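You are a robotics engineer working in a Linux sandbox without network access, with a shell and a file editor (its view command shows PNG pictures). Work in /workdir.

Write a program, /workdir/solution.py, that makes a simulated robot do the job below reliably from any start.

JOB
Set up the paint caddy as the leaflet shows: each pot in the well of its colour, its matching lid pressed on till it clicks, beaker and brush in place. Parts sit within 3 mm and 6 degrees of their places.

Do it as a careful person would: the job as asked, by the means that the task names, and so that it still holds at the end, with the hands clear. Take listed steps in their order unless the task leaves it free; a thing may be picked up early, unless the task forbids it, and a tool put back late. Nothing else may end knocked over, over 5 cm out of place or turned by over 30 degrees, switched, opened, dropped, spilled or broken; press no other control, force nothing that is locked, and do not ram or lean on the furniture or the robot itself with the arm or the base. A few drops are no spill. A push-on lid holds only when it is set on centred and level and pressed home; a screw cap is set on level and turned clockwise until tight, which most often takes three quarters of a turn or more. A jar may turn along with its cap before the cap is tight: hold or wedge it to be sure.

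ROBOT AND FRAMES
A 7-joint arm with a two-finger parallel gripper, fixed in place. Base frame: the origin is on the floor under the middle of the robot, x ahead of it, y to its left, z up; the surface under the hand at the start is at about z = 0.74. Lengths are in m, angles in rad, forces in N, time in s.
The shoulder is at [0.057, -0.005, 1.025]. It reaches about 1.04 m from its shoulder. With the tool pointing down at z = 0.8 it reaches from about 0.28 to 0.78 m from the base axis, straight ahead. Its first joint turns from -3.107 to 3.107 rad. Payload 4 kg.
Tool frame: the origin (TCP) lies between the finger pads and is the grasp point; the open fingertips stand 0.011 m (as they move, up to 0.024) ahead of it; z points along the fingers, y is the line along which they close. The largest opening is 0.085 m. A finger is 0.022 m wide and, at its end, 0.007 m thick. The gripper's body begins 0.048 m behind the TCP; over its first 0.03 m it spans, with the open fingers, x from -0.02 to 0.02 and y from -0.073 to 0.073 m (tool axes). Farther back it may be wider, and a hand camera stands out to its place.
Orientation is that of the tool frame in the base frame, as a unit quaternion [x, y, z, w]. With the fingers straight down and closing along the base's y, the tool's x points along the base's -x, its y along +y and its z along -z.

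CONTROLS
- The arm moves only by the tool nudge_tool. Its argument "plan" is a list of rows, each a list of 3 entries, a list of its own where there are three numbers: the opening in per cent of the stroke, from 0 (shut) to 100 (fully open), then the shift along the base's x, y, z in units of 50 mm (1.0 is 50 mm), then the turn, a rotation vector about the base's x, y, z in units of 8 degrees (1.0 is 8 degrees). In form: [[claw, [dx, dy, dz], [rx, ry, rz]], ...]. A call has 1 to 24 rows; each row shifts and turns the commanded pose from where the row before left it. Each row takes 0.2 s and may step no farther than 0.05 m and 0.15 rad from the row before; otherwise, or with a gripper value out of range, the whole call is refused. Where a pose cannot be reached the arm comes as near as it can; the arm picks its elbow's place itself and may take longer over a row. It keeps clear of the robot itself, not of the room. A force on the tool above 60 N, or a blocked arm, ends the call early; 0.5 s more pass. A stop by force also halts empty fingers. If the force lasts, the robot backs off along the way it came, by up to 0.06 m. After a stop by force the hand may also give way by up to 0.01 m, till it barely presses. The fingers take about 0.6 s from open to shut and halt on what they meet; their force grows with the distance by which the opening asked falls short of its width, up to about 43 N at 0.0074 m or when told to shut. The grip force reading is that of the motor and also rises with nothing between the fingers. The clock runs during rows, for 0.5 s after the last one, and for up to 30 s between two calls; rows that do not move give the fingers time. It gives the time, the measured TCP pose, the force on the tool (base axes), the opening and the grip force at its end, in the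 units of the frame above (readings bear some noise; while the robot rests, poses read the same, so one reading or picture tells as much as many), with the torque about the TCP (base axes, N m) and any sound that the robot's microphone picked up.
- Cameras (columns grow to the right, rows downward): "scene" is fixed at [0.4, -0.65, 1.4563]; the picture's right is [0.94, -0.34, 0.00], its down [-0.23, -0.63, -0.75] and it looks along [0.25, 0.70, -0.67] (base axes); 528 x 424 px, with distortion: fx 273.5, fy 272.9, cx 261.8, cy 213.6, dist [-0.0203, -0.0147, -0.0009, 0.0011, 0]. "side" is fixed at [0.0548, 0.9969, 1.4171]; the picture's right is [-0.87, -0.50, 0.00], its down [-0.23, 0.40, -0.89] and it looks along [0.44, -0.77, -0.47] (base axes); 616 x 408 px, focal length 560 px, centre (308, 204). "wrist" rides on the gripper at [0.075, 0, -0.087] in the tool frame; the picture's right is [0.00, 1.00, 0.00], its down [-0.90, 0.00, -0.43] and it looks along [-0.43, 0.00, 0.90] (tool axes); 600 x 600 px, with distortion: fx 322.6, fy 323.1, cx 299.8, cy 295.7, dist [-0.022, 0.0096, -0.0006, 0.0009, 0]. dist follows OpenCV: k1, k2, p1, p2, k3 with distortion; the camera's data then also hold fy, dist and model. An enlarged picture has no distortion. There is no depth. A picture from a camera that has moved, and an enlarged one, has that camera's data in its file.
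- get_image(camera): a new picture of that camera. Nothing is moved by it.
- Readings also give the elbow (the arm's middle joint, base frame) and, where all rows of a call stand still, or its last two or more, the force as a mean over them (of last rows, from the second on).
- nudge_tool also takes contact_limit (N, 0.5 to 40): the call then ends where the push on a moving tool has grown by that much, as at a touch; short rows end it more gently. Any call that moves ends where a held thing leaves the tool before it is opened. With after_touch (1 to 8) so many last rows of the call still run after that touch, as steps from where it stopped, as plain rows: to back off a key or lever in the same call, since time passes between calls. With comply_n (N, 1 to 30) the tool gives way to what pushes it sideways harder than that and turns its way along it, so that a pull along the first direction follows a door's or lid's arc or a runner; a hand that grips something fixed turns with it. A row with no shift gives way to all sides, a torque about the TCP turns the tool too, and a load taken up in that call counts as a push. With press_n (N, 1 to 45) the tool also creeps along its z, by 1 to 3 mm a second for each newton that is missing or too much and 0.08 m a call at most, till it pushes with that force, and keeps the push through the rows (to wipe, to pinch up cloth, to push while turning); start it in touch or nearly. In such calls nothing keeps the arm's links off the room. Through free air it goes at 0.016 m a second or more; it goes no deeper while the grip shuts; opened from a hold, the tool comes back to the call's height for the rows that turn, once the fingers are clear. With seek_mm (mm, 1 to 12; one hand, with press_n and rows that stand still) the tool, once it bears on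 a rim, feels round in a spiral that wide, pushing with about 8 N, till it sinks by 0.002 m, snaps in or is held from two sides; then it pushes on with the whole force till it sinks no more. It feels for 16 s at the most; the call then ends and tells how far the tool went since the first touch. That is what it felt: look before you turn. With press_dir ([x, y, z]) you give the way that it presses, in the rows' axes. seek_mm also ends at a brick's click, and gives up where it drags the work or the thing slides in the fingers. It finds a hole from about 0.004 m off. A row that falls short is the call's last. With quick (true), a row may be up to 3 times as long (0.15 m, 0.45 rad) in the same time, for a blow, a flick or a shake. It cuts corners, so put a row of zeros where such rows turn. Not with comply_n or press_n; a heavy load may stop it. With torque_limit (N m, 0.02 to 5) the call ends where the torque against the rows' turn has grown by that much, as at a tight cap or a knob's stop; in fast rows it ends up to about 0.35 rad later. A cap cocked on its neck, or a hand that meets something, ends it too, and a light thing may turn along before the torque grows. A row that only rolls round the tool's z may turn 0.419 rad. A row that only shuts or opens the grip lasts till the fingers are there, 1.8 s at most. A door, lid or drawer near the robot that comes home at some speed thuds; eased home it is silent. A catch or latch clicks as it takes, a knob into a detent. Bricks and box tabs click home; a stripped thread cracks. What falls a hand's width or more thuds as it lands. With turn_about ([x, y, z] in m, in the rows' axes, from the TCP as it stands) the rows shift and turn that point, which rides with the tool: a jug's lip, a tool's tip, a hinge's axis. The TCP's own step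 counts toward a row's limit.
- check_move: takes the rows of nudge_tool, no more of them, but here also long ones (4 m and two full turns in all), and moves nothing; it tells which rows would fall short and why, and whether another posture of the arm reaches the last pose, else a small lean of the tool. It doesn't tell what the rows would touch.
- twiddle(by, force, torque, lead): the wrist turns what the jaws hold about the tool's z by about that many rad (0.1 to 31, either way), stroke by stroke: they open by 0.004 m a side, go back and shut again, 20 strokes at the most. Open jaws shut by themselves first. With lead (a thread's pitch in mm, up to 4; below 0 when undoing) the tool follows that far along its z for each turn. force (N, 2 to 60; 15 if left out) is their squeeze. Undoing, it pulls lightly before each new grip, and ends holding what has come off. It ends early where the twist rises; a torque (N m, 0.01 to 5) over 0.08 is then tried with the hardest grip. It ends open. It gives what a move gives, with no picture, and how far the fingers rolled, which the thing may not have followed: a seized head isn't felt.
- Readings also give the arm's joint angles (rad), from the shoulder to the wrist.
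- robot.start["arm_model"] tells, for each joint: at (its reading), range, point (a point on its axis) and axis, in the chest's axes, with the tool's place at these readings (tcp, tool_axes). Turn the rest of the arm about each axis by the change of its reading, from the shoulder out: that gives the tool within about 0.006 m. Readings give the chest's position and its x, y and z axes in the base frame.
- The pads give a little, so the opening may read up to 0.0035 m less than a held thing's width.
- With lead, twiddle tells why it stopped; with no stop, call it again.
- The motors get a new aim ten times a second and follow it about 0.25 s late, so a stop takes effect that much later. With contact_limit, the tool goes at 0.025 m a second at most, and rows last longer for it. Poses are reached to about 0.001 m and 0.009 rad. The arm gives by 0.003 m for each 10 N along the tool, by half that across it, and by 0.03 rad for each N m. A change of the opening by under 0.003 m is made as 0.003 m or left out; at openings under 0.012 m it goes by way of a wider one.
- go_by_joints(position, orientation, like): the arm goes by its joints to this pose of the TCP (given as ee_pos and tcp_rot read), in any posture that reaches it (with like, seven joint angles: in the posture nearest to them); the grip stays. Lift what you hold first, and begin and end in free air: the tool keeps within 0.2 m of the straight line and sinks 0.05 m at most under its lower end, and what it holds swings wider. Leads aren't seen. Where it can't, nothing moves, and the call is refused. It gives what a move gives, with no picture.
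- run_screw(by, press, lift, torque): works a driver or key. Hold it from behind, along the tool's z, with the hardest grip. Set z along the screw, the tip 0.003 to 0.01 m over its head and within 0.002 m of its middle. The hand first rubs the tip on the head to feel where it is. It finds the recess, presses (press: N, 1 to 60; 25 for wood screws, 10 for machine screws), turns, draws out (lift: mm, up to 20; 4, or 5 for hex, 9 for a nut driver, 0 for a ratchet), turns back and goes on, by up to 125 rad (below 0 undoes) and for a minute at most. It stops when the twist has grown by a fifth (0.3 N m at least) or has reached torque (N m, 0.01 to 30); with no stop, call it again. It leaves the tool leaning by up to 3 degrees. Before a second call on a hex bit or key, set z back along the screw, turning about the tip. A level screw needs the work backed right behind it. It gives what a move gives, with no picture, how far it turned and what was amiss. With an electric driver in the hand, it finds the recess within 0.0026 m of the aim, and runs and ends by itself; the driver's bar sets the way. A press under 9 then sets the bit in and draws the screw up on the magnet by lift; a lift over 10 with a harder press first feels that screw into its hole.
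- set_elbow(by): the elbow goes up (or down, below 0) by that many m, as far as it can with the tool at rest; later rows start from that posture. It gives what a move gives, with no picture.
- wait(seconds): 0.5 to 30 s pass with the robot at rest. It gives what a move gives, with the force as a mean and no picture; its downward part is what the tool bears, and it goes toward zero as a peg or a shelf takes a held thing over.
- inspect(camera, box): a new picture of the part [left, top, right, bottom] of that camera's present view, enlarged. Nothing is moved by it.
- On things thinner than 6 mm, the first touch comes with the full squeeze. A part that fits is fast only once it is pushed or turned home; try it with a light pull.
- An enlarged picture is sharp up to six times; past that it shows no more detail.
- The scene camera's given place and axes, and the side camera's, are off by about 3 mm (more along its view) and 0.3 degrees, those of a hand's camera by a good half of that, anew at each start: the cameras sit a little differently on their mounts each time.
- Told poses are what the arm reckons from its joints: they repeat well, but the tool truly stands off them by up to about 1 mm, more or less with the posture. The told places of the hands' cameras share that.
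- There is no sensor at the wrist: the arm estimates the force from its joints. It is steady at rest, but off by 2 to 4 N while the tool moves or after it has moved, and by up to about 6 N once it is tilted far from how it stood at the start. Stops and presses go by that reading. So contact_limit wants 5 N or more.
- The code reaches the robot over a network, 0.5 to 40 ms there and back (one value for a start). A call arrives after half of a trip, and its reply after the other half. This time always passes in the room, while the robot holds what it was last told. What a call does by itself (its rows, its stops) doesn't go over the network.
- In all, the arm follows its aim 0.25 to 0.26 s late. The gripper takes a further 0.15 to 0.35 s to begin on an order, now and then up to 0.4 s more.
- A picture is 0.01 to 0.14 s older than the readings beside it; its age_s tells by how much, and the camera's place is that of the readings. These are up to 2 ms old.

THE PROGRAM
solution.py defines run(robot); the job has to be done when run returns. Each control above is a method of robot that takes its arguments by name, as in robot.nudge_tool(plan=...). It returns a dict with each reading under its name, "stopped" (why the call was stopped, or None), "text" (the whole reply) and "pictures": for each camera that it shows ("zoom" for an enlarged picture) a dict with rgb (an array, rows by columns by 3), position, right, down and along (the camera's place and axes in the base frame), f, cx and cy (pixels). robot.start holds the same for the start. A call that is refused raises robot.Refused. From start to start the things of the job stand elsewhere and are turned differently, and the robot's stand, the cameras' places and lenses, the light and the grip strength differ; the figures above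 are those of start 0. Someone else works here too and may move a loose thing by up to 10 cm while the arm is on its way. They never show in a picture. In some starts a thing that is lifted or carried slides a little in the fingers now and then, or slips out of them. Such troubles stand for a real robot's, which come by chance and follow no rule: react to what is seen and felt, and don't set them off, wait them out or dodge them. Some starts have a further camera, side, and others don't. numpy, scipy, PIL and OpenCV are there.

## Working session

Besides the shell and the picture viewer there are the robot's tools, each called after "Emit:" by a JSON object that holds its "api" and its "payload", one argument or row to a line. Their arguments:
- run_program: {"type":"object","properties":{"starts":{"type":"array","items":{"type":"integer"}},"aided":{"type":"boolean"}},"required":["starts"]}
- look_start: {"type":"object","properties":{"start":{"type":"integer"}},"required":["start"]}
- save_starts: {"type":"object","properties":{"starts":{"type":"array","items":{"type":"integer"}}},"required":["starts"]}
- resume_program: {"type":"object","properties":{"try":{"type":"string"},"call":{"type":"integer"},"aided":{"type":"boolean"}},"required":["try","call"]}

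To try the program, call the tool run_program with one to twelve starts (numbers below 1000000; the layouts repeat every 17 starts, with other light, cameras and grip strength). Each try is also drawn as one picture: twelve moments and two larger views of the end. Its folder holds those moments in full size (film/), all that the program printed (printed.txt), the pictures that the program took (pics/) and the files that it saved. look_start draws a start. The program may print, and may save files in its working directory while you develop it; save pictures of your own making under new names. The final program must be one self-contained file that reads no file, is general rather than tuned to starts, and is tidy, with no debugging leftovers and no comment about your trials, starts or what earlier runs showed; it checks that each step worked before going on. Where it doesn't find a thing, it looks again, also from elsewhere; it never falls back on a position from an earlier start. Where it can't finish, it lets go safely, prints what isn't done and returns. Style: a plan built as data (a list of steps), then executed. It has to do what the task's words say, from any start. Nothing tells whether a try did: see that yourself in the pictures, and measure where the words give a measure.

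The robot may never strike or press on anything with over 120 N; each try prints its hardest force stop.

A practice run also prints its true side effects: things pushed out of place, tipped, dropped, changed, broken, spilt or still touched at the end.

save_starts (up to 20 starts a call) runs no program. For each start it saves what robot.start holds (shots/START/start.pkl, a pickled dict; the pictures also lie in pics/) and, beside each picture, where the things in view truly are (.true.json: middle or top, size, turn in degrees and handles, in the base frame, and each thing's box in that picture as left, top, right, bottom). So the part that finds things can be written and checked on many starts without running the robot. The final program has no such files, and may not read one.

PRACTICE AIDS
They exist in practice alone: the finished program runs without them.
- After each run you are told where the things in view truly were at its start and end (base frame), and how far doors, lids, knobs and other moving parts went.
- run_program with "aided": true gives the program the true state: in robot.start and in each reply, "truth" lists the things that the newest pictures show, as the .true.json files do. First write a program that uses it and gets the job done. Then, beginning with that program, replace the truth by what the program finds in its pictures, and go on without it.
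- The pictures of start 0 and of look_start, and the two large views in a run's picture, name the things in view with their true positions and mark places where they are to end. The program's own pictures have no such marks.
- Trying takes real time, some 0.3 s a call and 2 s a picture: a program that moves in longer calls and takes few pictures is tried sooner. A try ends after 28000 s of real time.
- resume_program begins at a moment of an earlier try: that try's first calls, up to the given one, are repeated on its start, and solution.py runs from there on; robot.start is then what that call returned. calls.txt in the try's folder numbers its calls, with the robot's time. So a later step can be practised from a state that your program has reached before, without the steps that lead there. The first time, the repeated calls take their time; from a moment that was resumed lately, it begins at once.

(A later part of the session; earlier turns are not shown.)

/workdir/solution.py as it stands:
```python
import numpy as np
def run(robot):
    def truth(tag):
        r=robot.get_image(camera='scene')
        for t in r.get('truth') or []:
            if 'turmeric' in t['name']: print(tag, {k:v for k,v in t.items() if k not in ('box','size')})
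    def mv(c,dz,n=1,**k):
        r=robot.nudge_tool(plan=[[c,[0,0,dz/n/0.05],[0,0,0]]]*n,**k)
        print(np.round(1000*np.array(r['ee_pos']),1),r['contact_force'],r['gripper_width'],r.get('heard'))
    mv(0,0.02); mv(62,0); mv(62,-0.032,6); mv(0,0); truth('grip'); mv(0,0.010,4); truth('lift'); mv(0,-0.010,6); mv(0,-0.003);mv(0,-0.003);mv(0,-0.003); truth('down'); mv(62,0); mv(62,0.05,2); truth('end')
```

```bash
cd /workdir && ls && cat build.sh && wc -l parts/* && cat parts/a_model.py
```

```text
bench.pkl
bench.py
build.sh
c1.py
c2.py
c3.py
c4.py
c5.py
c6.py
col_runs.pkl
col_shots.pkl
cols.pkl
dev.py
ed.py
gains.pkl
lg.sh
mkbench.py
montage.py
mounts.pkl
parts
pics
probe_lib.py
replay.py
rgbs.pkl
runs
shots
sol_dev.py
solution.py
start0
summ.py
t1.py
t10.py
t11.py
t2.py
t3.py
t4.py
t5.py
t6.py
t7.py
t8.py
t9.py
tints.pkl
v
vis.py
#!/bin/bash
cd /workdir
if [ "$1" = final ]; then cat parts/[a-y]*.py > solution.py; else cat parts/*.py > solution.py; fi
python3 -c "import ast;ast.parse(open('solution.py').read())" && python3 -c "import solution" && wc -l solution.py
  250 parts/a_model.py
  607 parts/b_vision.py
  155 parts/c_arm.py
  178 parts/d_scene.py
  405 parts/e_job.py
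   82 parts/z_dev.py
 1677 total
"""Set up the paint caddy as its leaflet shows.

The hand camera surveys the table. Each part is then picked, measured in the
fingers against the caddy, put in its place and checked. The plan is a list of
steps in the leaflet's order. Lengths are in m, angles in rad, forces in N.
"""
from copy import copy
from dataclasses import dataclass, field, replace
from functools import cached_property, lru_cache

import cv2
import numpy as np
from scipy.optimize import least_squares, linear_sum_assignment
from scipy.spatial.transform import Rotation

# --------------------------------------------------------------------------
# The parts
# --------------------------------------------------------------------------

X, Y, UP = np.eye(3)
TABLE = 0.740

CADDY_HALF = np.array([0.135, 0.085])
CADDY_TOP = TABLE + 0.032
RING_RADIUS, WELL_RADIUS, WELL_DEPTH = 0.0285, 0.0198, 0.018
RECESS, RECESS_RADIUS, RECESS_DEPTH = (0.095, 0.017), 0.0258, 0.018
WELLS = [(x, y) for y in (0.050, -0.016) for x in (-0.099, -0.035, 0.029)]
CRADLES = [(-0.030, -0.072), (0.030, -0.072)]
CRADLE_TOP, BRUSH_REST = TABLE + 0.048, TABLE + 0.044
LID_SEAT = CADDY_TOP - WELL_DEPTH + 0.0375
SHEET_WIDTH, SHEET_HEIGHT, SHEET_LEAN, STAND_DEPTH = 0.42, 0.265, 0.134, 0.193
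PAINTS = ("turmeric", "paprika", "cinnamon", "spinach", "beetroot", "charcoal")


@dataclass(frozen=True)
class Shape:
    """A round part, in coordinates along its axis from its middle.

    grip: how far below its middle the fingertips reach when it stands. entry: how
    far it sinks into its place. wall: the span of the painted cylinder. neck:
    (radius, span) of a white or shiny part. circles: (radius, place on the axis,
    the side from which it shows, whitening outward as +1, -1 or 0 for any edge).
    """
    radius: float
    length: float
    grip: float
    entry: float
    wall: tuple
    neck: tuple
    circles: tuple


SHAPES = {
    "pot": Shape(0.019, 0.046, 0.002, WELL_DEPTH, (-0.020, 0.011), (0.016, (0.016, 0.022)), (
        (0.0141, 0.0230, "face", 1), (0.0141, 0.0185, "inside", 1), (0.0164, 0.0140, "front", -1),
        (0.0162, 0.0220, "far", -1), (0.0162, 0.0228, "back", 0), (0.0180, 0.0135, "back", 0),
        (0.0190, -0.0210, "near", 0), (0.0190, -0.0210, "far", 0))),
    "lid": Shape(0.0197, 0.0135, 0.0047, 0.0085, (-0.006, 0.005), (), (
        (0.0185, 0.0067, "front", 0), (0.0197, 0.0053, "far", 0), (0.0197, 0.0053, "back", 0),
        (0.0197, -0.0067, "near", 0), (0.0197, -0.0067, "far", 0), (0.0168, -0.0067, "face", 0))),
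    "beaker": Shape(0.025, 0.062, -0.003, RECESS_DEPTH, (-0.029, 0.030), (), (
        (0.0230, 0.0310, "face", 1), (0.0250, 0.0310, "front", -1), (0.0250, 0.0310, "far", 0),
        (0.0250, 0.0310, "back", 0), (0.0245, -0.0300, "near", 0), (0.0245, -0.0300, "far", 0))),
    "brush": Shape(0.007, 0.150, 0.005, 0.010, (-0.072, 0.035), (0.006, (0.038, 0.050)), (
        (0.0070, 0.0350, "near", 0), (0.0060, -0.0740, "near", 0))),
}


@dataclass
class Thing:
    """A loose part: its middle, and its axis toward mouth, top or bristles."""
    kind: str
    centre: np.ndarray
    axis: np.ndarray = field(default_factory=UP.copy)
    paint: str = ""
    score: float = 0.0
    colour: np.ndarray = None

    @property
    def shape(self):
        return SHAPES[self.kind]

    @property
    def name(self):
        return f"{self.paint} {self.kind}".strip()

    @property
    def colour_name(self):
        return self.paint or self.kind

    @property
    def half_height(self):
        rise = min(abs(self.axis[2]), 1.0)
        return rise * self.shape.length / 2 + np.sqrt(1 - rise**2) * self.shape.radius

    @property
    def bottom(self):
        return self.centre[2] - self.half_height

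    @property
    def plumb(self):
        """Whether its axis is about vertical, either way up."""
        return abs(self.axis[2]) > 0.98

    @property
    def grip(self):
        """How far below its middle the fingertips are to reach."""
        return self.shape.grip if abs(self.axis[2]) > 0.7 else min(0.010, self.shape.radius - 0.002)

    def on(self, floor):
        return replace(self, centre=self.centre + (floor - self.bottom) * UP)

    def moved(self, rotation, shift):
        return replace(self, centre=rotation @ self.centre + shift, axis=rotation @ self.axis)

    def hull(self):
        """Points on the two end circles of the enclosing cylinder."""
        ends = np.array([-0.5, 0.5])[:, None, None] * self.shape.length * self.axis
        return (self.centre + ends + self.shape.radius * spokes(self.axis, 12)).reshape(-1, 3)

    def distance(self, points):
        along = (points - self.centre) @ self.axis
        across = norm(points - self.centre - along[..., None] * self.axis)
        return gap(np.abs(along) - self.shape.length / 2, across - self.shape.radius)


class Axes:
    """Conversions for anything that has a position and a rotation."""

    def world(self, points):
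        return np.asarray(points, float) @ self.rotation.T + self.position

    def local(self, points):
        return (np.asarray(points, float) - self.position) @ self.rotation

    def carried(self, thing):
        return thing.moved(self.rotation, self.position)

    def relative(self, thing):
        return thing.moved(self.rotation.T, self.local(np.zeros(3)))


@dataclass(frozen=True)
class Frame(Axes):
    """The place and heading of the caddy or the leaflet; lift is a height error."""
    x: float
    y: float
    yaw: float
    lift: float = 0.0
    score: float = 0.0

    @property
    def position(self):
        return np.array([self.x, self.y, self.lift])

    @cached_property
    def rotation(self):
        return turn(UP * self.yaw)


def norm(vectors):
    return np.linalg.norm(vectors, axis=-1)


def unit(vectors):
    return vectors / np.maximum(norm(vectors), 1e-12)[..., None]


def wrap(angle):
    return (angle + np.pi) % (2 * np.pi) - np.pi


def turn(rotation_vector):
    return Rotation.from_rotvec(rotation_vector).as_matrix()


def level(angle):
    """The horizontal unit vector of a heading."""
    return np.stack([np.cos(angle), np.sin(angle), np.zeros_like(angle)], -1)


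def heading(vector):
    return np.arctan2(vector[..., 1], vector[..., 0])


def angle_between(a, b):
    return np.arccos(np.clip(np.sum(a * b, -1), -1, 1))


def spokes(axis, count):
    """Unit vectors all round an axis."""
    first = unit(np.cross(axis, X if abs(axis[0]) < 0.8 else Y))
    angles = np.linspace(0, 2 * np.pi, count, endpoint=False)[:, None]
    return np.cos(angles) * first + np.sin(angles) * np.cross(axis, first)


def gap(*excess):
    """Signed distance to a solid from the excesses over its bounding faces."""
    excess = np.stack(excess, -1)
    return norm(np.maximum(excess, 0)) + np.minimum(excess.max(-1), 0)


def corners(xs, ys, zs):
    return np.array([[x, y, z] for x in xs for y in ys for z in zs], float)


# --------------------------------------------------------------------------
# The hand's shape, in the tool frame
# --------------------------------------------------------------------------

STROKE = 0.085
CAMERA = np.array([0.075, 0.0, -0.087])
CAMERA_AXES = turn(-0.4445 * Y) @ turn(np.pi / 2 * UP)
PAD_HALF = 0.011
PALM = corners((-0.020, 0.020), (-0.040, 0.040), (-0.056, -0.085))


def fingertip(opening):
    """How far the fingertips stand ahead of the TCP at an opening."""
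    swing = -0.103 + opening / 2 / 0.057
    return 0.0243 - 0.057 * (1 - np.sqrt(1 - swing**2))


def finger_blocks(opening):
    """Convex blocks, each given by eight corners, that enclose the fingers."""
    tip, half = fingertip(opening), opening / 2
    sections = [(PAD_HALF, half, half + 0.007, tip),
                (PAD_HALF, half, half + 0.011, tip - 0.030),
                (0.018, half + 0.001, half + 0.024, tip - 0.041),
                (0.020, 0.006, half / 2 + 0.046, -0.062)]
    blocks = []
    for side in (-1, 1):
        quads = [corners((-w, w), (side * a, side * b), (z,)) for w, a, b, z in sections]
        blocks += [np.vstack(pair) for pair in zip(quads, quads[1:])]
    return blocks


@lru_cache
def hand_points(opening):
    """Points on the fingers, the camera, the hand's body and the wrist."""
    points = []
    for block in finger_blocks(opening):
        for quad in (block[:4], (block[:4] + block[4:]) / 2):
            points += [quad, (quad[:2] + quad[2:]) / 2]
    across = np.linspace(-0.045, 0.045, 6)
    points += [corners((-0.03, 0, 0.03), across, (-0.058,)),
               corners((-0.06, -0.045, 0.045, 0.063, 0.082, 0.10), across, (-0.072,)),
               corners((-0.06, 0.10), across, (-0.125,))]
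    points += [0.05 * spokes(UP, 10) + z * UP for z in (-0.16, -0.22, -0.30)]
    return np.vstack(points)
```

```bash
cd /workdir && cat parts/b_vision.py
```

```text
# --------------------------------------------------------------------------
# Pictures and edge fitting
# --------------------------------------------------------------------------

class View:
    """One picture from the hand camera, with a mask of what is hidden in it."""

    def __init__(self, picture, tool):
        self.picture = picture
        self.eye, self.axes = tool.world(CAMERA), tool.rotation @ CAMERA_AXES
        self.image = cv2.GaussianBlur(picture["rgb"].astype(np.float32), (0, 0), 0.8)
        self.clear = np.ones(self.image.shape[:2], np.float32)

    def corrected(self, error):
        """A copy whose camera is shifted and turned in its own axes."""
        view = copy(self)
        view.eye, view.axes = self.eye + self.axes @ error[:3], self.axes @ turn(error[3:])
        return view

    def balanced(self, gain):
        """A copy with its colour channels scaled, in which burnt-out white stays white."""
        view = copy(self)
        view.image = np.minimum(self.image * gain, 255 * gain.min()).astype(np.float32)
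        return view

    def project(self, points):
        picture = self.picture
        local = (np.asarray(points, float) - self.eye) @ self.axes
        depth = np.maximum(local[..., 2], 1e-3)
        x, y = np.clip(local[..., 0] / depth, -2, 2), np.clip(local[..., 1] / depth, -2, 2)
        k1, k2, p1, p2, k3 = picture.get("dist", np.zeros(5))
        r2 = x * x + y * y
        gain = 1 + r2 * (k1 + r2 * (k2 + r2 * k3))
        x, y = (x * gain + 2 * p1 * x * y + p2 * (r2 + 2 * x * x),
                y * gain + 2 * p2 * x * y + p1 * (r2 + 2 * y * y))
        return np.stack([picture["cx"] + picture["f"] * x,
                         picture["cy"] + picture.get("fy", picture["f"]) * y], -1)

    def pixels_per_metre(self, point):
        return self.picture["f"] / max((point - self.eye) @ self.axes[:, 2], 0.02)

    def sample(self, pixels, layer=None):
        """Colours at an array of pixels, rows by columns by two."""
        layer = self.image if layer is None else layer
        return cv2.remap(layer, pixels.astype(np.float32), None, cv2.INTER_LINEAR)

    def shows(self, pixels):
        return self.sample(pixels, self.clear) > 0.99

    def colours(self, points):
        """The colours of those points that aren't hidden."""
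        pixels = self.project(points).reshape(1, -1, 2)
        return self.sample(pixels)[self.shows(pixels)]

    def without(self, blocks, margin=0.001):
        """A copy in which the given convex solids count as hidden."""
        view = copy(self)
        view.clear = self.clear.copy()
        for block in blocks:
            if np.min((block - self.eye) @ self.axes[:, 2]) > 0.005:
                hull = cv2.convexHull(np.round(self.project(block)).astype(np.int32))
                edge = int(2 * margin * self.pixels_per_metre(block.mean(0))) + 1
                cv2.fillConvexPoly(view.clear, hull, 0)
                cv2.polylines(view.clear, [hull], True, 0, edge)
        return view


@dataclass
class Outline:
    """Points on the edges of a model, with the edges' tangents and whitening."""
    points: np.ndarray
    tangents: np.ndarray
    outward: np.ndarray
    whitening: np.ndarray

    @staticmethod
    def of(pieces):
        columns = [[np.broadcast_to(item, piece[0].shape) for item in piece] for piece in pieces]
        points, tangents, outward, whitening = (np.vstack(c) for c in zip(*columns))
        return Outline(points, tangents, outward, whitening[:, 0])


def thing_outline(thing, eye):
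    shape, axis = thing.shape, thing.axis
    radial = spokes(axis, 56 if shape.radius > 0.01 else 32)
    pieces = []
    for radius, place, side, whitening in shape.circles:
        points = thing.centre + place * axis + radius * radial
        near = np.sum(radial * (eye - points), -1) > 0
        facing = unit(eye - points[0]) @ axis * np.sign(place)
        keep = {"near": near, "far": ~near & (facing > 0), "back": near & (facing <= 0.3),
                "front": near & (facing > 0.3), "inside": ~near & (facing > 0.3),
                "face": np.full(len(near), facing > 0.3)}[side]
        pieces.append((points[keep], np.cross(axis, radial[keep]), radial[keep], whitening))
    toward = eye - thing.centre - (eye - thing.centre) @ axis * axis
    if norm(toward) > 1.3 * shape.radius:
        share = shape.radius / norm(toward)
        places = np.arange(*shape.wall, 0.003)[:, None]
        for side in (-1, 1):
            out = share * unit(toward) + side * np.sqrt(1 - share**2) * np.cross(axis, unit(toward))
            pieces.append((thing.centre + places * axis + shape.radius * out, axis, out, 0))
    return Outline.of(pieces)


def caddy_outline(caddy):
    radial = spokes(UP, 48)
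    circles = [(well, RING_RADIUS) for well in WELLS] + [(RECESS, RECESS_RADIUS)]
    pieces = [(caddy.world([*place, CADDY_TOP]) + radius * radial, np.cross(UP, radial), radial, 0)
              for place, radius in circles]
    for out, along in ((X, Y), (-X, Y), (Y, X), (-Y, X)):
        half_out, half_along = np.abs(out[:2]) @ CADDY_HALF, along[:2] @ CADDY_HALF
        places = np.arange(0.004 - half_along, half_along, 0.008)[:, None]
        pieces.append((caddy.world(out * half_out + places * along + UP * CADDY_TOP),
                       caddy.rotation @ along, caddy.rotation @ out, 0))
    return Outline.of(pieces)


def find_edges(view, outline, reach, grain=1.0):
    """Search across each outline point, reach grains both ways, for an edge. A grain is so many pixels.

    Returns the points that show, their normals in grains per pixel, the edge
    pixels and a weight from 0 to 1 for how clear each edge is.
    """
    pixels = view.project(outline.points)
    tangents = unit(view.project(outline.points + 1e-4 * outline.tangents) - pixels)
    normals = tangents[:, ::-1] * [1, -1]
    outward = np.sum(normals * (view.project(outline.points + 1e-4 * outline.outward) - pixels), -1)
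    normals *= np.where(outward < 0, -1, 1)[:, None]
    steps = np.arange(-reach - 1, reach + 1.01, 0.5)
    normals, tangents = grain * normals, grain * tangents
    track = pixels[:, None] + steps[:, None] * normals[:, None]
    shown = view.shows(track)
    left, middle, right = (view.sample(track + shift * tangents[:, None]) for shift in (-1.5, 0, 1.5))
    profile = (left + middle + right) / 3
    slope, slant = profile[:, 2:] - profile[:, :-2], (right - left)[:, 1:-1] / 3
    strength = norm(slope) / (0.5 + profile.mean((1, 2))[:, None] / 250)
    wrong_way = outline.whitening[:, None] * slope[..., 2] < 0
    strength[wrong_way | ~shown[:, 2:] | ~shown[:, :-2]] = 0
    before, here, after = strength[:, :-2], strength[:, 1:-1], strength[:, 2:]
    peaks = np.where((here >= before) & (here >= after) & (before * after > 0), here, 0)
    best = np.argmax(np.sqrt(peaks) * np.exp(-0.5 * (steps[2:-2] / reach)**2), 1)
    rows = np.arange(len(best))
    a, b, c = before[rows, best], here[rows, best], after[rows, best]
    offsets = steps[2:-2][best] + np.clip(0.25 * (c - a) / np.maximum(2 * b - a - c, 1e-6), -0.5, 0.5)
    askew = norm(slant[rows, best + 1]) / (norm(slope[rows, best + 1]) + 1e-6)
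    weights = peaks[rows, best]**2 / (peaks[rows, best]**2 + 16) / (1 + (askew / 0.4)**4)
    keep = shown[:, len(steps) // 2]
    return (outline.points[keep], normals[keep] / grain**2,
            (pixels + offsets[:, None] * normals)[keep], weights[keep])


def fit_motion(views, outline_in, pivot, freedoms, reaches, blur=0.0):
    """Move a model rigidly until its outline lies on the pictures' edges.

    outline_in(view, rotation, shift) gives the moved model's outline. Each
    freedom is (shift, turn about pivot), scaled to its likely size. Edges may be
    as soft as blur. Returns the motion, the share of shown points that lie on an
    edge, and their number.
    """
    freedoms = np.array([np.concatenate(f) for f in freedoms], float)
    amounts = np.zeros(len(freedoms))

    def motion():
        shift, spin = np.split(amounts @ freedoms, 2)
        rotation = turn(spin)
        return rotation, pivot + shift - rotation @ pivot

    for reach in reaches:
        rotation, shift = motion()
        slopes, misses, weights = [], [], []
        for view in views:
            grain = max(1.0, blur * view.pixels_per_metre(pivot))
            pixel_reach = max(1.5, round(2 * reach * view.pixels_per_metre(pivot) / grain) / 2)
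            points, normals, found, weight = find_edges(view, outline_in(view, rotation, shift), pixel_reach, grain)
            pixels = view.project(points)
            arms = points - (rotation @ pivot + shift)
            moves = [1e-3 * (f[:3] + np.cross(f[3:], arms)) for f in freedoms]
            slopes.append(np.stack([1e3 * np.sum((view.project(points + m) - pixels) * normals, -1)
                                    for m in moves], -1))
            misses.append(np.sum((found - pixels) * normals, -1))
            weights.append(weight)
        slopes, misses, weights = np.vstack(slopes), np.concatenate(misses), np.concatenate(weights)
        if len(misses) < 12:
            return rotation, shift, 0.0, 0
        step = np.zeros(len(freedoms))
        for spread in (pixel_reach, pixel_reach / 2, pixel_reach / 4, 0, 0):
            trust = weights / (1 + ((misses - slopes @ step) / max(spread, 0.7))**2)**2
            weighted = slopes.T * trust
            step = np.linalg.solve(weighted @ slopes + np.eye(len(step)), weighted @ misses - amounts)
        amounts += step
    on_edge = weights * (np.abs(misses - slopes @ step) < 1.0)
    return (*motion(), on_edge.mean(), len(on_edge))


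def sliding(*directions, size=0.01):
    return [(size * d, np.zeros(3)) for d in directions]


def turning(*axes, size=0.1):
    return [(np.zeros(3), size * a) for a in axes]


def fit_thing(views, thing, freedoms, reaches, blur=0.0):
    def outline_in(view, rotation, shift):
        return thing_outline(thing.moved(rotation, shift), view.eye)

    rotation, shift, score, _ = fit_motion(views, outline_in, thing.centre, freedoms, reaches, blur)
    return replace(thing.moved(rotation, shift), score=score)


def fit_caddy(views, caddy, free_height=True, reaches=(0.004, 0.002, 0.001, 0.0007)):
    def moved(rotation, shift):
        x, y, z = rotation @ caddy.position + shift
        return Frame(x, y, caddy.yaw + heading(rotation[:, 0]), z)

    freedoms = sliding(X, Y) + turning(UP) + sliding(UP, size=0.001 if free_height else 1e-6)
    rotation, shift, score, count = fit_motion(
        views, lambda _, *motion: caddy_outline(moved(*motion)),
        caddy.world(UP * CADDY_TOP), freedoms, reaches)
    return replace(moved(rotation, shift), score=score * min(1, count / 80))


def fit_mount(views, caddies):
    """The hand camera's mounting error, from views of the caddy all round.

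    Also returns how far the views still disagree, in units of the arm's own error.
    """
    mount_size, arm_size = np.repeat([0.003, 0.003], 3), np.repeat([0.0004, 0.001], 3)
    edges = [find_edges(view, caddy_outline(caddy), 2) for view, caddy in zip(views, caddies)]

    def misses(unknowns):
        place, mount, arm = unknowns[:3], unknowns[3:9], unknowns[9:].reshape(-1, 6)
        parts = [unknowns[3:]]
        for view, caddy, (points, normals, found, weights), own in zip(views, caddies, edges, arm):
            view = view.corrected(mount * mount_size + own * arm_size)
            pixels = view.project(Frame(*place).world(caddy.local(points)))
            miss = np.sum((pixels - found) * normals, -1)
            parts.append(weights * np.arcsinh(2 * miss) / 2)
        return np.concatenate(parts)

    first = np.r_[caddies[0].x, caddies[0].y, caddies[0].yaw, np.zeros(6 + 6 * len(views))]
    unknowns = least_squares(misses, first, x_scale="jac").x
    return unknowns[3:9] * mount_size, np.abs(unknowns[9:]).max()


# --------------------------------------------------------------------------
# Finding things in plan views
# --------------------------------------------------------------------------

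class Plan:
    """A grid over part of the table, onto which pictures are laid flat."""

    CELL = 0.0015

    def __init__(self, low, high, cell=CELL):
        self.low, self.cell = np.array(low[:2], float), cell
        axes = [np.arange(a, b, cell) for a, b in zip(low[:2], high[:2])]
        self.grid = np.stack(np.meshgrid(*axes), -1)

    @staticmethod
    def around(point, half):
        return Plan(point[:2] - half, point[:2] + half)

    def fuse(self, views, height, respond):
        """Average respond(image, shown) -> (answers, weight) over the views."""
        points = np.dstack([self.grid, np.full(self.grid.shape[:2], height)])
        total, weights = None, np.zeros(self.grid.shape[:2], np.float32)
        for view in views:
            rows, columns = np.nonzero(view.shows(view.project(points[::8, ::8])))
            if len(rows) == 0:
                continue
            part = np.s_[8 * rows.min():8 * rows.max() + 8, 8 * columns.min():8 * columns.max() + 8]
            pixels = view.project(points[part])
            shown = cv2.erode(view.shows(pixels).astype(np.float32), np.ones((5, 5)))
            answers, weight = respond(view.sample(pixels), shown)
            if total is None:
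                total = np.zeros((len(answers), *weights.shape), np.float32)
            total[(slice(None), *part)] += answers
            weights[part] += weight
        return None if total is None else total / np.maximum(weights, 0.8)

    def peaks(self, answer, least, spacing, count):
        size = int(spacing / self.cell) * 2 + 1
        rows, columns = np.nonzero((answer >= cv2.dilate(answer, np.ones((size, size)))) & (answer > least))
        order = np.argsort(-answer[rows, columns])[:count]
        return [(rows[k], columns[k]) for k in order]

    def bars(self, answer, yaws, length, inside, outside):
        """The best contrast between two sets of strips at each cell, and its yaw.

        Strips are (offset to the left of the yaw, half width).
        """
        size = int(0.55 * length / self.cell) + 2
        y, x = np.mgrid[-size:size + 1, -size:size + 1] * self.cell
        best, best_yaw = np.full(answer.shape, -1.0, np.float32), np.zeros(answer.shape)
        for yaw in yaws:
            along, left = x * np.cos(yaw) + y * np.sin(yaw), y * np.cos(yaw) - x * np.sin(yaw)
            plus, minus = (sum((np.abs(along) < length / 2) & (np.abs(left - offset) < half)
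                               for offset, half in strips) for strips in (inside, outside))
            contrast = cv2.filter2D(answer, -1, (plus / plus.sum() - minus / minus.sum()).astype(np.float32))
            best_yaw[contrast > best] = yaw
            best = np.maximum(best, contrast)
        return best, best_yaw

    def lookup(self, answer, points):
        cells = (points[..., :2] - self.low) / self.cell
        flat = cv2.remap(answer, cells.reshape(len(cells), -1, 2).astype(np.float32), None, cv2.INTER_LINEAR)
        return flat.reshape(points.shape[:-1])


def edge_field(image, shown):
    """Edge direction as a doubled angle, with a strength that saturates at 1."""
    dx = cv2.Sobel(image, cv2.CV_32F, 1, 0, scale=0.125)
    dy = cv2.Sobel(image, cv2.CV_32F, 0, 1, scale=0.125)
    xx, yy, xy = (dx * dx).sum(-1), (dy * dy).sum(-1), (dx * dy).sum(-1)
    gain = shown / (xx + yy + (3 + image.mean(-1) / 30)**2)
    return (xx - yy) * gain, 2 * xy * gain


def ring_kernel(radius):
    """A thin ring of unit sum, and the angle of each of its cells."""
    size = int(radius / Plan.CELL) + 2
    y, x = np.mgrid[-size:size + 1, -size:size + 1]
    ring = np.maximum(0, 1 - np.abs(np.hypot(x, y) - radius / Plan.CELL))
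    return (ring / ring.sum()).astype(np.float32), np.arctan2(y, x).astype(np.float32)


def round_edges(*radii):
    """A response to circular edges of the given radii."""
    def respond(image, shown):
        cosine, sine = edge_field(image, shown)
        answers = []
        for radius in radii:
            ring, angle = ring_kernel(radius)
            answers.append(cv2.filter2D(cosine, -1, ring * np.cos(2 * angle))
                           + cv2.filter2D(sine, -1, ring * np.sin(2 * angle)))
        return np.array(answers), cv2.filter2D(shown, -1, ring)
    return respond


def white_rims(image, shown):
    """A response to the white neck of an open pot."""
    blue = image[..., 2]
    ridge = blue - cv2.morphologyEx(blue, cv2.MORPH_OPEN, cv2.getStructuringElement(cv2.MORPH_ELLIPSE, (9, 9)))
    ridge = shown * ridge**2 / (ridge**2 + 30**2)
    ring = ring_kernel(0.0152)[0]
    answer = cv2.filter2D(ridge, -1, ring) - cv2.filter2D(ridge, -1, ring_kernel(0.006)[0]) / 2
    return answer[None], cv2.filter2D(shown, -1, ring)


def find_caddy(views, plan):
    """The likeliest place of the caddy's pattern of rings and holes, or None."""
    answers = plan.fuse(views, CADDY_TOP, round_edges(WELL_RADIUS, RECESS_RADIUS, RING_RADIUS))
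    if answers is None:
        return None
    wells = cv2.dilate((answers[0] + answers[2]) / 2, np.ones((3, 3)))
    recess = cv2.dilate(answers[1], np.ones((3, 3)))
    yaws = np.radians(np.arange(0, 360, 1.5))
    pattern = np.array([[*place, 0] for place in WELLS + [RECESS]])
    pattern = np.einsum("yij,pj->ypi", turn(yaws[:, None] * UP), pattern)[..., :2]
    guesses = []
    for cell in plan.peaks(wells, 0.15, 0.02, 10):
        for anchor in range(len(WELLS)):
            origins = plan.grid[cell] - pattern[:, anchor]
            places = origins[:, None] + pattern
            merit = plan.lookup(wells, places[:, :-1]).sum(1) + plan.lookup(recess, places[:, -1:])[:, 0]
            k = merit.argmax()
            guesses.append(Frame(*origins[k], wrap(yaws[k]), score=merit[k]))
    distinct = []
    for guess in sorted(guesses, key=lambda g: -g.score):
        if all(np.hypot(guess.x - g.x, guess.y - g.y) > 0.01 or abs(wrap(guess.yaw - g.yaw)) > 0.1
               for g in distinct):
            distinct.append(guess)
    fits = [fit_caddy(views, guess, False, (0.005, 0.003, 0.002, 0.001)) for guess in distinct[:4]]
    return max(fits, key=lambda f: f.score, default=None)


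def find_sheet(views):
    """The middle of the leaflet's lower edge, heading away from its face, or None."""
    def white(image, shown):
        least = image.min(-1)
        return (shown * (least > 0.78 * image.max(-1)) * (least > 110))[None], shown

    plan = Plan((-0.3, -1.1), (1.15, 1.1), 0.005)
    answer = plan.fuse(views, TABLE + 0.004, white)
    edges, yaws = plan.bars(answer[0], np.radians(np.arange(0, 360, 2.5)), SHEET_WIDTH,
                            [(0.010, 0.010)], [(-0.015, 0.015)])
    facing = np.sum(level(yaws + np.pi / 2)[..., :2] * unit(plan.grid), -1) > 0.5
    for cell in plan.peaks(edges * facing, 0.25, 0.1, 1):
        return Frame(*plan.grid[cell], yaws[cell] + np.pi / 2, score=edges[cell])
    return None


# --------------------------------------------------------------------------
# Colours, and telling the parts apart
# --------------------------------------------------------------------------

FAIR = 0.36
TABLE_COLOUR = np.array([170.0, 140.0, 100.0])
COLOURS = {  # hue in degrees, strength, paleness; spreads of strength, across the hue and of paleness
    "turmeric": (42, 0.74, -0.06, 0.19, 0.13, 0.09), "paprika": (2, 0.62, -0.03, 0.21, 0.022, 0.10),
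    "cinnamon": (15, 0.38, 0.13, 0.13, 0.022, 0.10), "spinach": (107, 0.41, 0.11, 0.14, 0.045, 0.10),
    "beetroot": (-62, 0.38, 0.10, 0.13, 0.055, 0.10), "charcoal": (-104, 0.06, 0.28, 0.065, 0.065, 0.13),
    "beaker": (-131, 0.28, -0.02, 0.13, 0.025, 0.12), "brush": (16, 0.79, -0.06, 0.12, 0.07, 0.10),
    "white": (40, 0.05, 0.70, 0.25, 0.14, 0.17),
}


def white_balance(views, caddy):
    """The gains that undo the light's colour and strength, judged by the table round the caddy."""
    span = np.arange(-0.3, 0.3, 0.015)
    points = caddy.world(corners(span, span, (TABLE,)))
    return TABLE_COLOUR / np.median(np.vstack([view.colours(points) for view in views]), 0)


def mismatch(colours, name):
    """How many spreads a colour lies from a named one, by measures that glare and shade change little."""
    hue, strength, paleness, *spreads = COLOURS[name]
    red, green, blue = np.moveaxis((colours / 255)**2.2, -1, 0)
    chroma = red - (green + blue) / 2 + 0.866j * (green - blue)
    tint = chroma / np.sqrt(np.abs(chroma) + 1e-9) * np.exp(-1j * np.radians(hue))
    offsets = tint.real - strength, tint.imag, colours.min(-1) / 255 - np.abs(tint) / 2 - paleness
    return np.sqrt(sum((offset / spread)**2 for offset, spread in zip(offsets, spreads)))


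def likeness(colours, name):
    return np.exp(-mismatch(colours, name)**2 / 8)


def read_colour(views, points_for):
    """The usual colour at points_for(eye) over the views, or None if none shows them."""
    seen = []
    for view in views:
        points = points_for(view.eye)
        colours = view.colours(points)
        if len(colours) > len(points) / 3:
            seen.append(np.median(colours, 0))
    return np.median(seen, 0) if seen else None


def band(thing, places, eye):
    """Three rows of points along a part's axis, side by side as the eye sees them."""
    side = thing.shape.radius / 2 * unit(np.cross(thing.axis, eye - thing.centre))
    return thing.centre + np.asarray(places)[:, None] * thing.axis + np.array([-1, 0, 1])[:, None, None] * side


def painted_points(thing, eye):
    """Points at which a part shows its colour to the eye."""
    if thing.kind == "brush" or unit(eye - thing.centre) @ thing.axis < 0.6:
        return band(thing, np.linspace(*thing.shape.wall, 10)[1:-1], eye).reshape(-1, 3)
    radius, place = {"pot": (0.007, 0.018), "lid": (0.012, 0.006), "beaker": (0.016, 0.031)}[thing.kind]
    return thing.centre + place * thing.axis + np.vstack([r * spokes(thing.axis, 12) for r in (radius, radius / 2)])


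def views_of(views, thing):
    return [view for view in views
            if view.shows(view.project(thing_outline(thing, view.eye).points)[None]).mean() > 0.5]


def along_handle(views, brush):
    """The brush, shifted along its axis till its handle covers the orange that shows."""
    places = np.arange(-0.14, 0.10, 0.001)
    gain = np.zeros(len(places))
    for view in views:
        pixels = view.project(band(brush, places, view.eye))
        gain += view.shows(pixels).all(0) * (likeness(view.sample(pixels), "brush").max(0) - 0.35)
    shifts = np.arange(-0.05, 0.05, 0.001)
    covered = np.abs(places - shifts[:, None] + 0.020) < 0.055
    shift = shifts[np.argmax(covered @ gain - 50 * np.abs(shifts))]
    return replace(brush, centre=brush.centre + shift * brush.axis)


def examine(views, guess, freedoms=None, reaches=(0.004, 0.002, 0.001)):
    """Fit a part to the views that show it, and read its colour. It keeps its height unless told otherwise."""
    views = views_of(views, guess)
    if not views:
        return replace(guess, score=0.0)
    freedoms = freedoms or sliding(X, Y) + ([] if guess.plumb else turning(UP, size=0.2))
    thing = fit_thing(views, guess, freedoms, reaches, blur=0.0009)
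    if thing.kind == "brush":
        thing = fit_thing(views, along_handle(views, thing), freedoms, (0.002, 0.001), blur=0.0009)
        ferrule = read_colour(views, lambda eye: band(thing, np.linspace(*thing.shape.neck[1], 6), eye)[1])
        thing.score *= 0.8 if ferrule is None else mismatch(ferrule, "white") < 2.8
    colour = read_colour(views, lambda eye: painted_points(thing, eye))
    return replace(thing, colour=colour, score=0.0 if colour is None else thing.score)


def merit(thing, paint):
    """How well a sighting suits a part of this paint: above FAIR for a real one."""
    if thing.colour is None or (paint and paint != min(PAINTS, key=lambda name: mismatch(thing.colour, name))):
        return 0.0
    return thing.score - 0.025 * mismatch(thing.colour, paint or thing.kind)**2


def brush_guesses(views, plan):
    """Places and headings at which an orange bar lies on the table."""
    def orange(image, shown):
        return (shown * likeness(image, "brush"))[None], shown

    height = TABLE + SHAPES["brush"].radius
    answer = plan.fuse(views, height, orange)
    if answer is None:
        return []
    bars, yaws = plan.bars(answer[0], np.radians(np.arange(0, 180, 7.5)), 0.11,
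                           [(0, 0.006)], [(-0.014, 0.004), (0.014, 0.004)])
    return [Thing("brush", np.array([*plan.grid[cell], height]) + 0.020 * axis, axis)
            for cell in plan.peaks(bars, 0.08, 0.04, 3) for axis in (level(yaws[cell]), -level(yaws[cell]))]


def find_things(views, plan, kind):
    """The fair matches for a kind of part that rests on the table in the usual way."""
    shape = SHAPES[kind]
    if kind == "brush":
        guesses = brush_guesses(views, plan)
    else:
        respond = white_rims if kind == "pot" else round_edges(shape.radius - 0.001)
        answer = plan.fuse(views, TABLE + shape.length - 0.001, respond)
        cells = [] if answer is None else plan.peaks(answer[0], 0.2, 0.015, 24)
        guesses = [Thing(kind, np.array([*plan.grid[cell], 0.0])).on(TABLE) for cell in cells]
    return [thing for thing in (examine(views, guess) for guess in guesses) if thing.score > 0.3]


def read_rings(views, caddy):
    """The paint of each well's ring, in the order of WELLS."""
    colours = [read_colour(views, lambda _: caddy.world([*well, CADDY_TOP]) + 0.0245 * spokes(UP, 24))
               for well in WELLS]
    if any(colour is None for colour in colours):
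        return None
    _, order = linear_sum_assignment([[mismatch(c, paint) for paint in PAINTS] for c in colours])
    return [PAINTS[k] for k in order]


# --------------------------------------------------------------------------
# Finding a part that has fallen, however it lies
# --------------------------------------------------------------------------

def colour_cover(views, part):
    """A function of middles and axes that tells how well such poses cover the part's colours."""
    shape = part.shape
    bands = [(part.colour_name, shape.radius, shape.wall, 36)] + ([("white", *shape.neck, 12)] if shape.neck else [])
    layers = [[likeness(view.image, name).astype(np.float32) * view.clear for view in views] for name, *_ in bands]

    def cover(centres, axes):
        first = unit(np.cross(axes, [0.3, 0.5, 0.8]))
        frames = np.stack([first, np.cross(axes, first), axes], 1)
        total = 0.0
        for (_, radius, span, count), band_layers in zip(bands, layers):
            coil = 0.8 * radius * level(2.4 * np.arange(count)) + np.linspace(*span, count)[:, None] * UP
            pixels = [view.project(centres[:, None] + coil @ frames) for view in views]
            covered = sum(view.sample(p, layer) for view, p, layer in zip(views, pixels, band_layers))
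            shown = sum(view.sample(p, view.clear) for view, p in zip(views, pixels))
            total += (covered / np.maximum(shown, 1.5)).sum(1)
        return total
    return cover


def fallen_guesses(views, plan, part):
    """Rough poses for a part, by hill climbing from the patches of its colour."""
    def patches(image, shown):
        size = (int(part.shape.radius / plan.cell) + 2,) * 2
        return cv2.blur(shown * likeness(image, part.colour_name), size)[None], cv2.blur(shown, size)

    seeds = []
    for height in TABLE + np.arange(0.01, 0.08, 0.015):
        answer = plan.fuse(views, height, patches)
        seeds += [] if answer is None else [[*plan.grid[c], height] for c in plan.peaks(answer[0], 0.15, 0.02, 6)]
    if not seeds:
        return []
    random, cover = np.random.default_rng(0), colour_cover(views, part)
    centres = np.repeat(seeds, 20, 0)
    axes = unit(random.normal(size=centres.shape))
    values = cover(centres, axes)
    for stride in np.geomspace(0.008, 0.001, 70):
        new_centres = centres + stride * random.normal(size=centres.shape)
        new_axes = unit(axes + 2 * stride / max(part.shape.length, 0.04) * random.normal(size=axes.shape))
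        new_values = cover(new_centres, new_axes)
        better = (new_values > values) & (new_centres[:, 2] > TABLE + 0.004)
        centres[better], axes[better], values[better] = new_centres[better], new_axes[better], new_values[better]
    guesses = []
    for k in np.argsort(-values):
        near = [guess for guess in guesses if norm(guess.centre - centres[k]) < 0.02]
        if len(guesses) < 16 and len(near) < 5 and all(abs(guess.axis @ axes[k]) < 0.95 for guess in near):
            guesses.append(replace(part, centre=centres[k], axis=axes[k]))
    return guesses


def settled(views, thing):
    """A freely fitted part, set exactly upright, level or on the table where it nearly is."""
    for axis in (np.sign(thing.axis[2]) * UP, unit(thing.axis * [1, 1, 0])):
        exact = replace(thing, axis=axis)
        if axis @ thing.axis > 0.99 and abs(exact.bottom - TABLE) < 0.004:
            return examine(views, exact.on(TABLE))
    return replace(thing, axis=np.sign(thing.axis[2]) * UP) if abs(thing.axis[2]) > 0.998 else thing


def find_fallen(views, plan, part):
    """The fair matches for a part in any pose and at any height."""
    found = []
    for guess in fallen_guesses(views, plan, part):
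        for axis in (guess.axis, -guess.axis) + (() if part.kind == "brush" else (UP,)):
            freedoms = sliding(X, Y, UP) + turning(*spokes(axis, 4)[:2], size=0.3)
            thing = examine(views, replace(guess, axis=axis), freedoms, (0.005, 0.004, 0.003, 0.002, 0.001))
            if merit(thing, part.paint) > FAIR:
                found.append(settled(views, thing))
    return found
```

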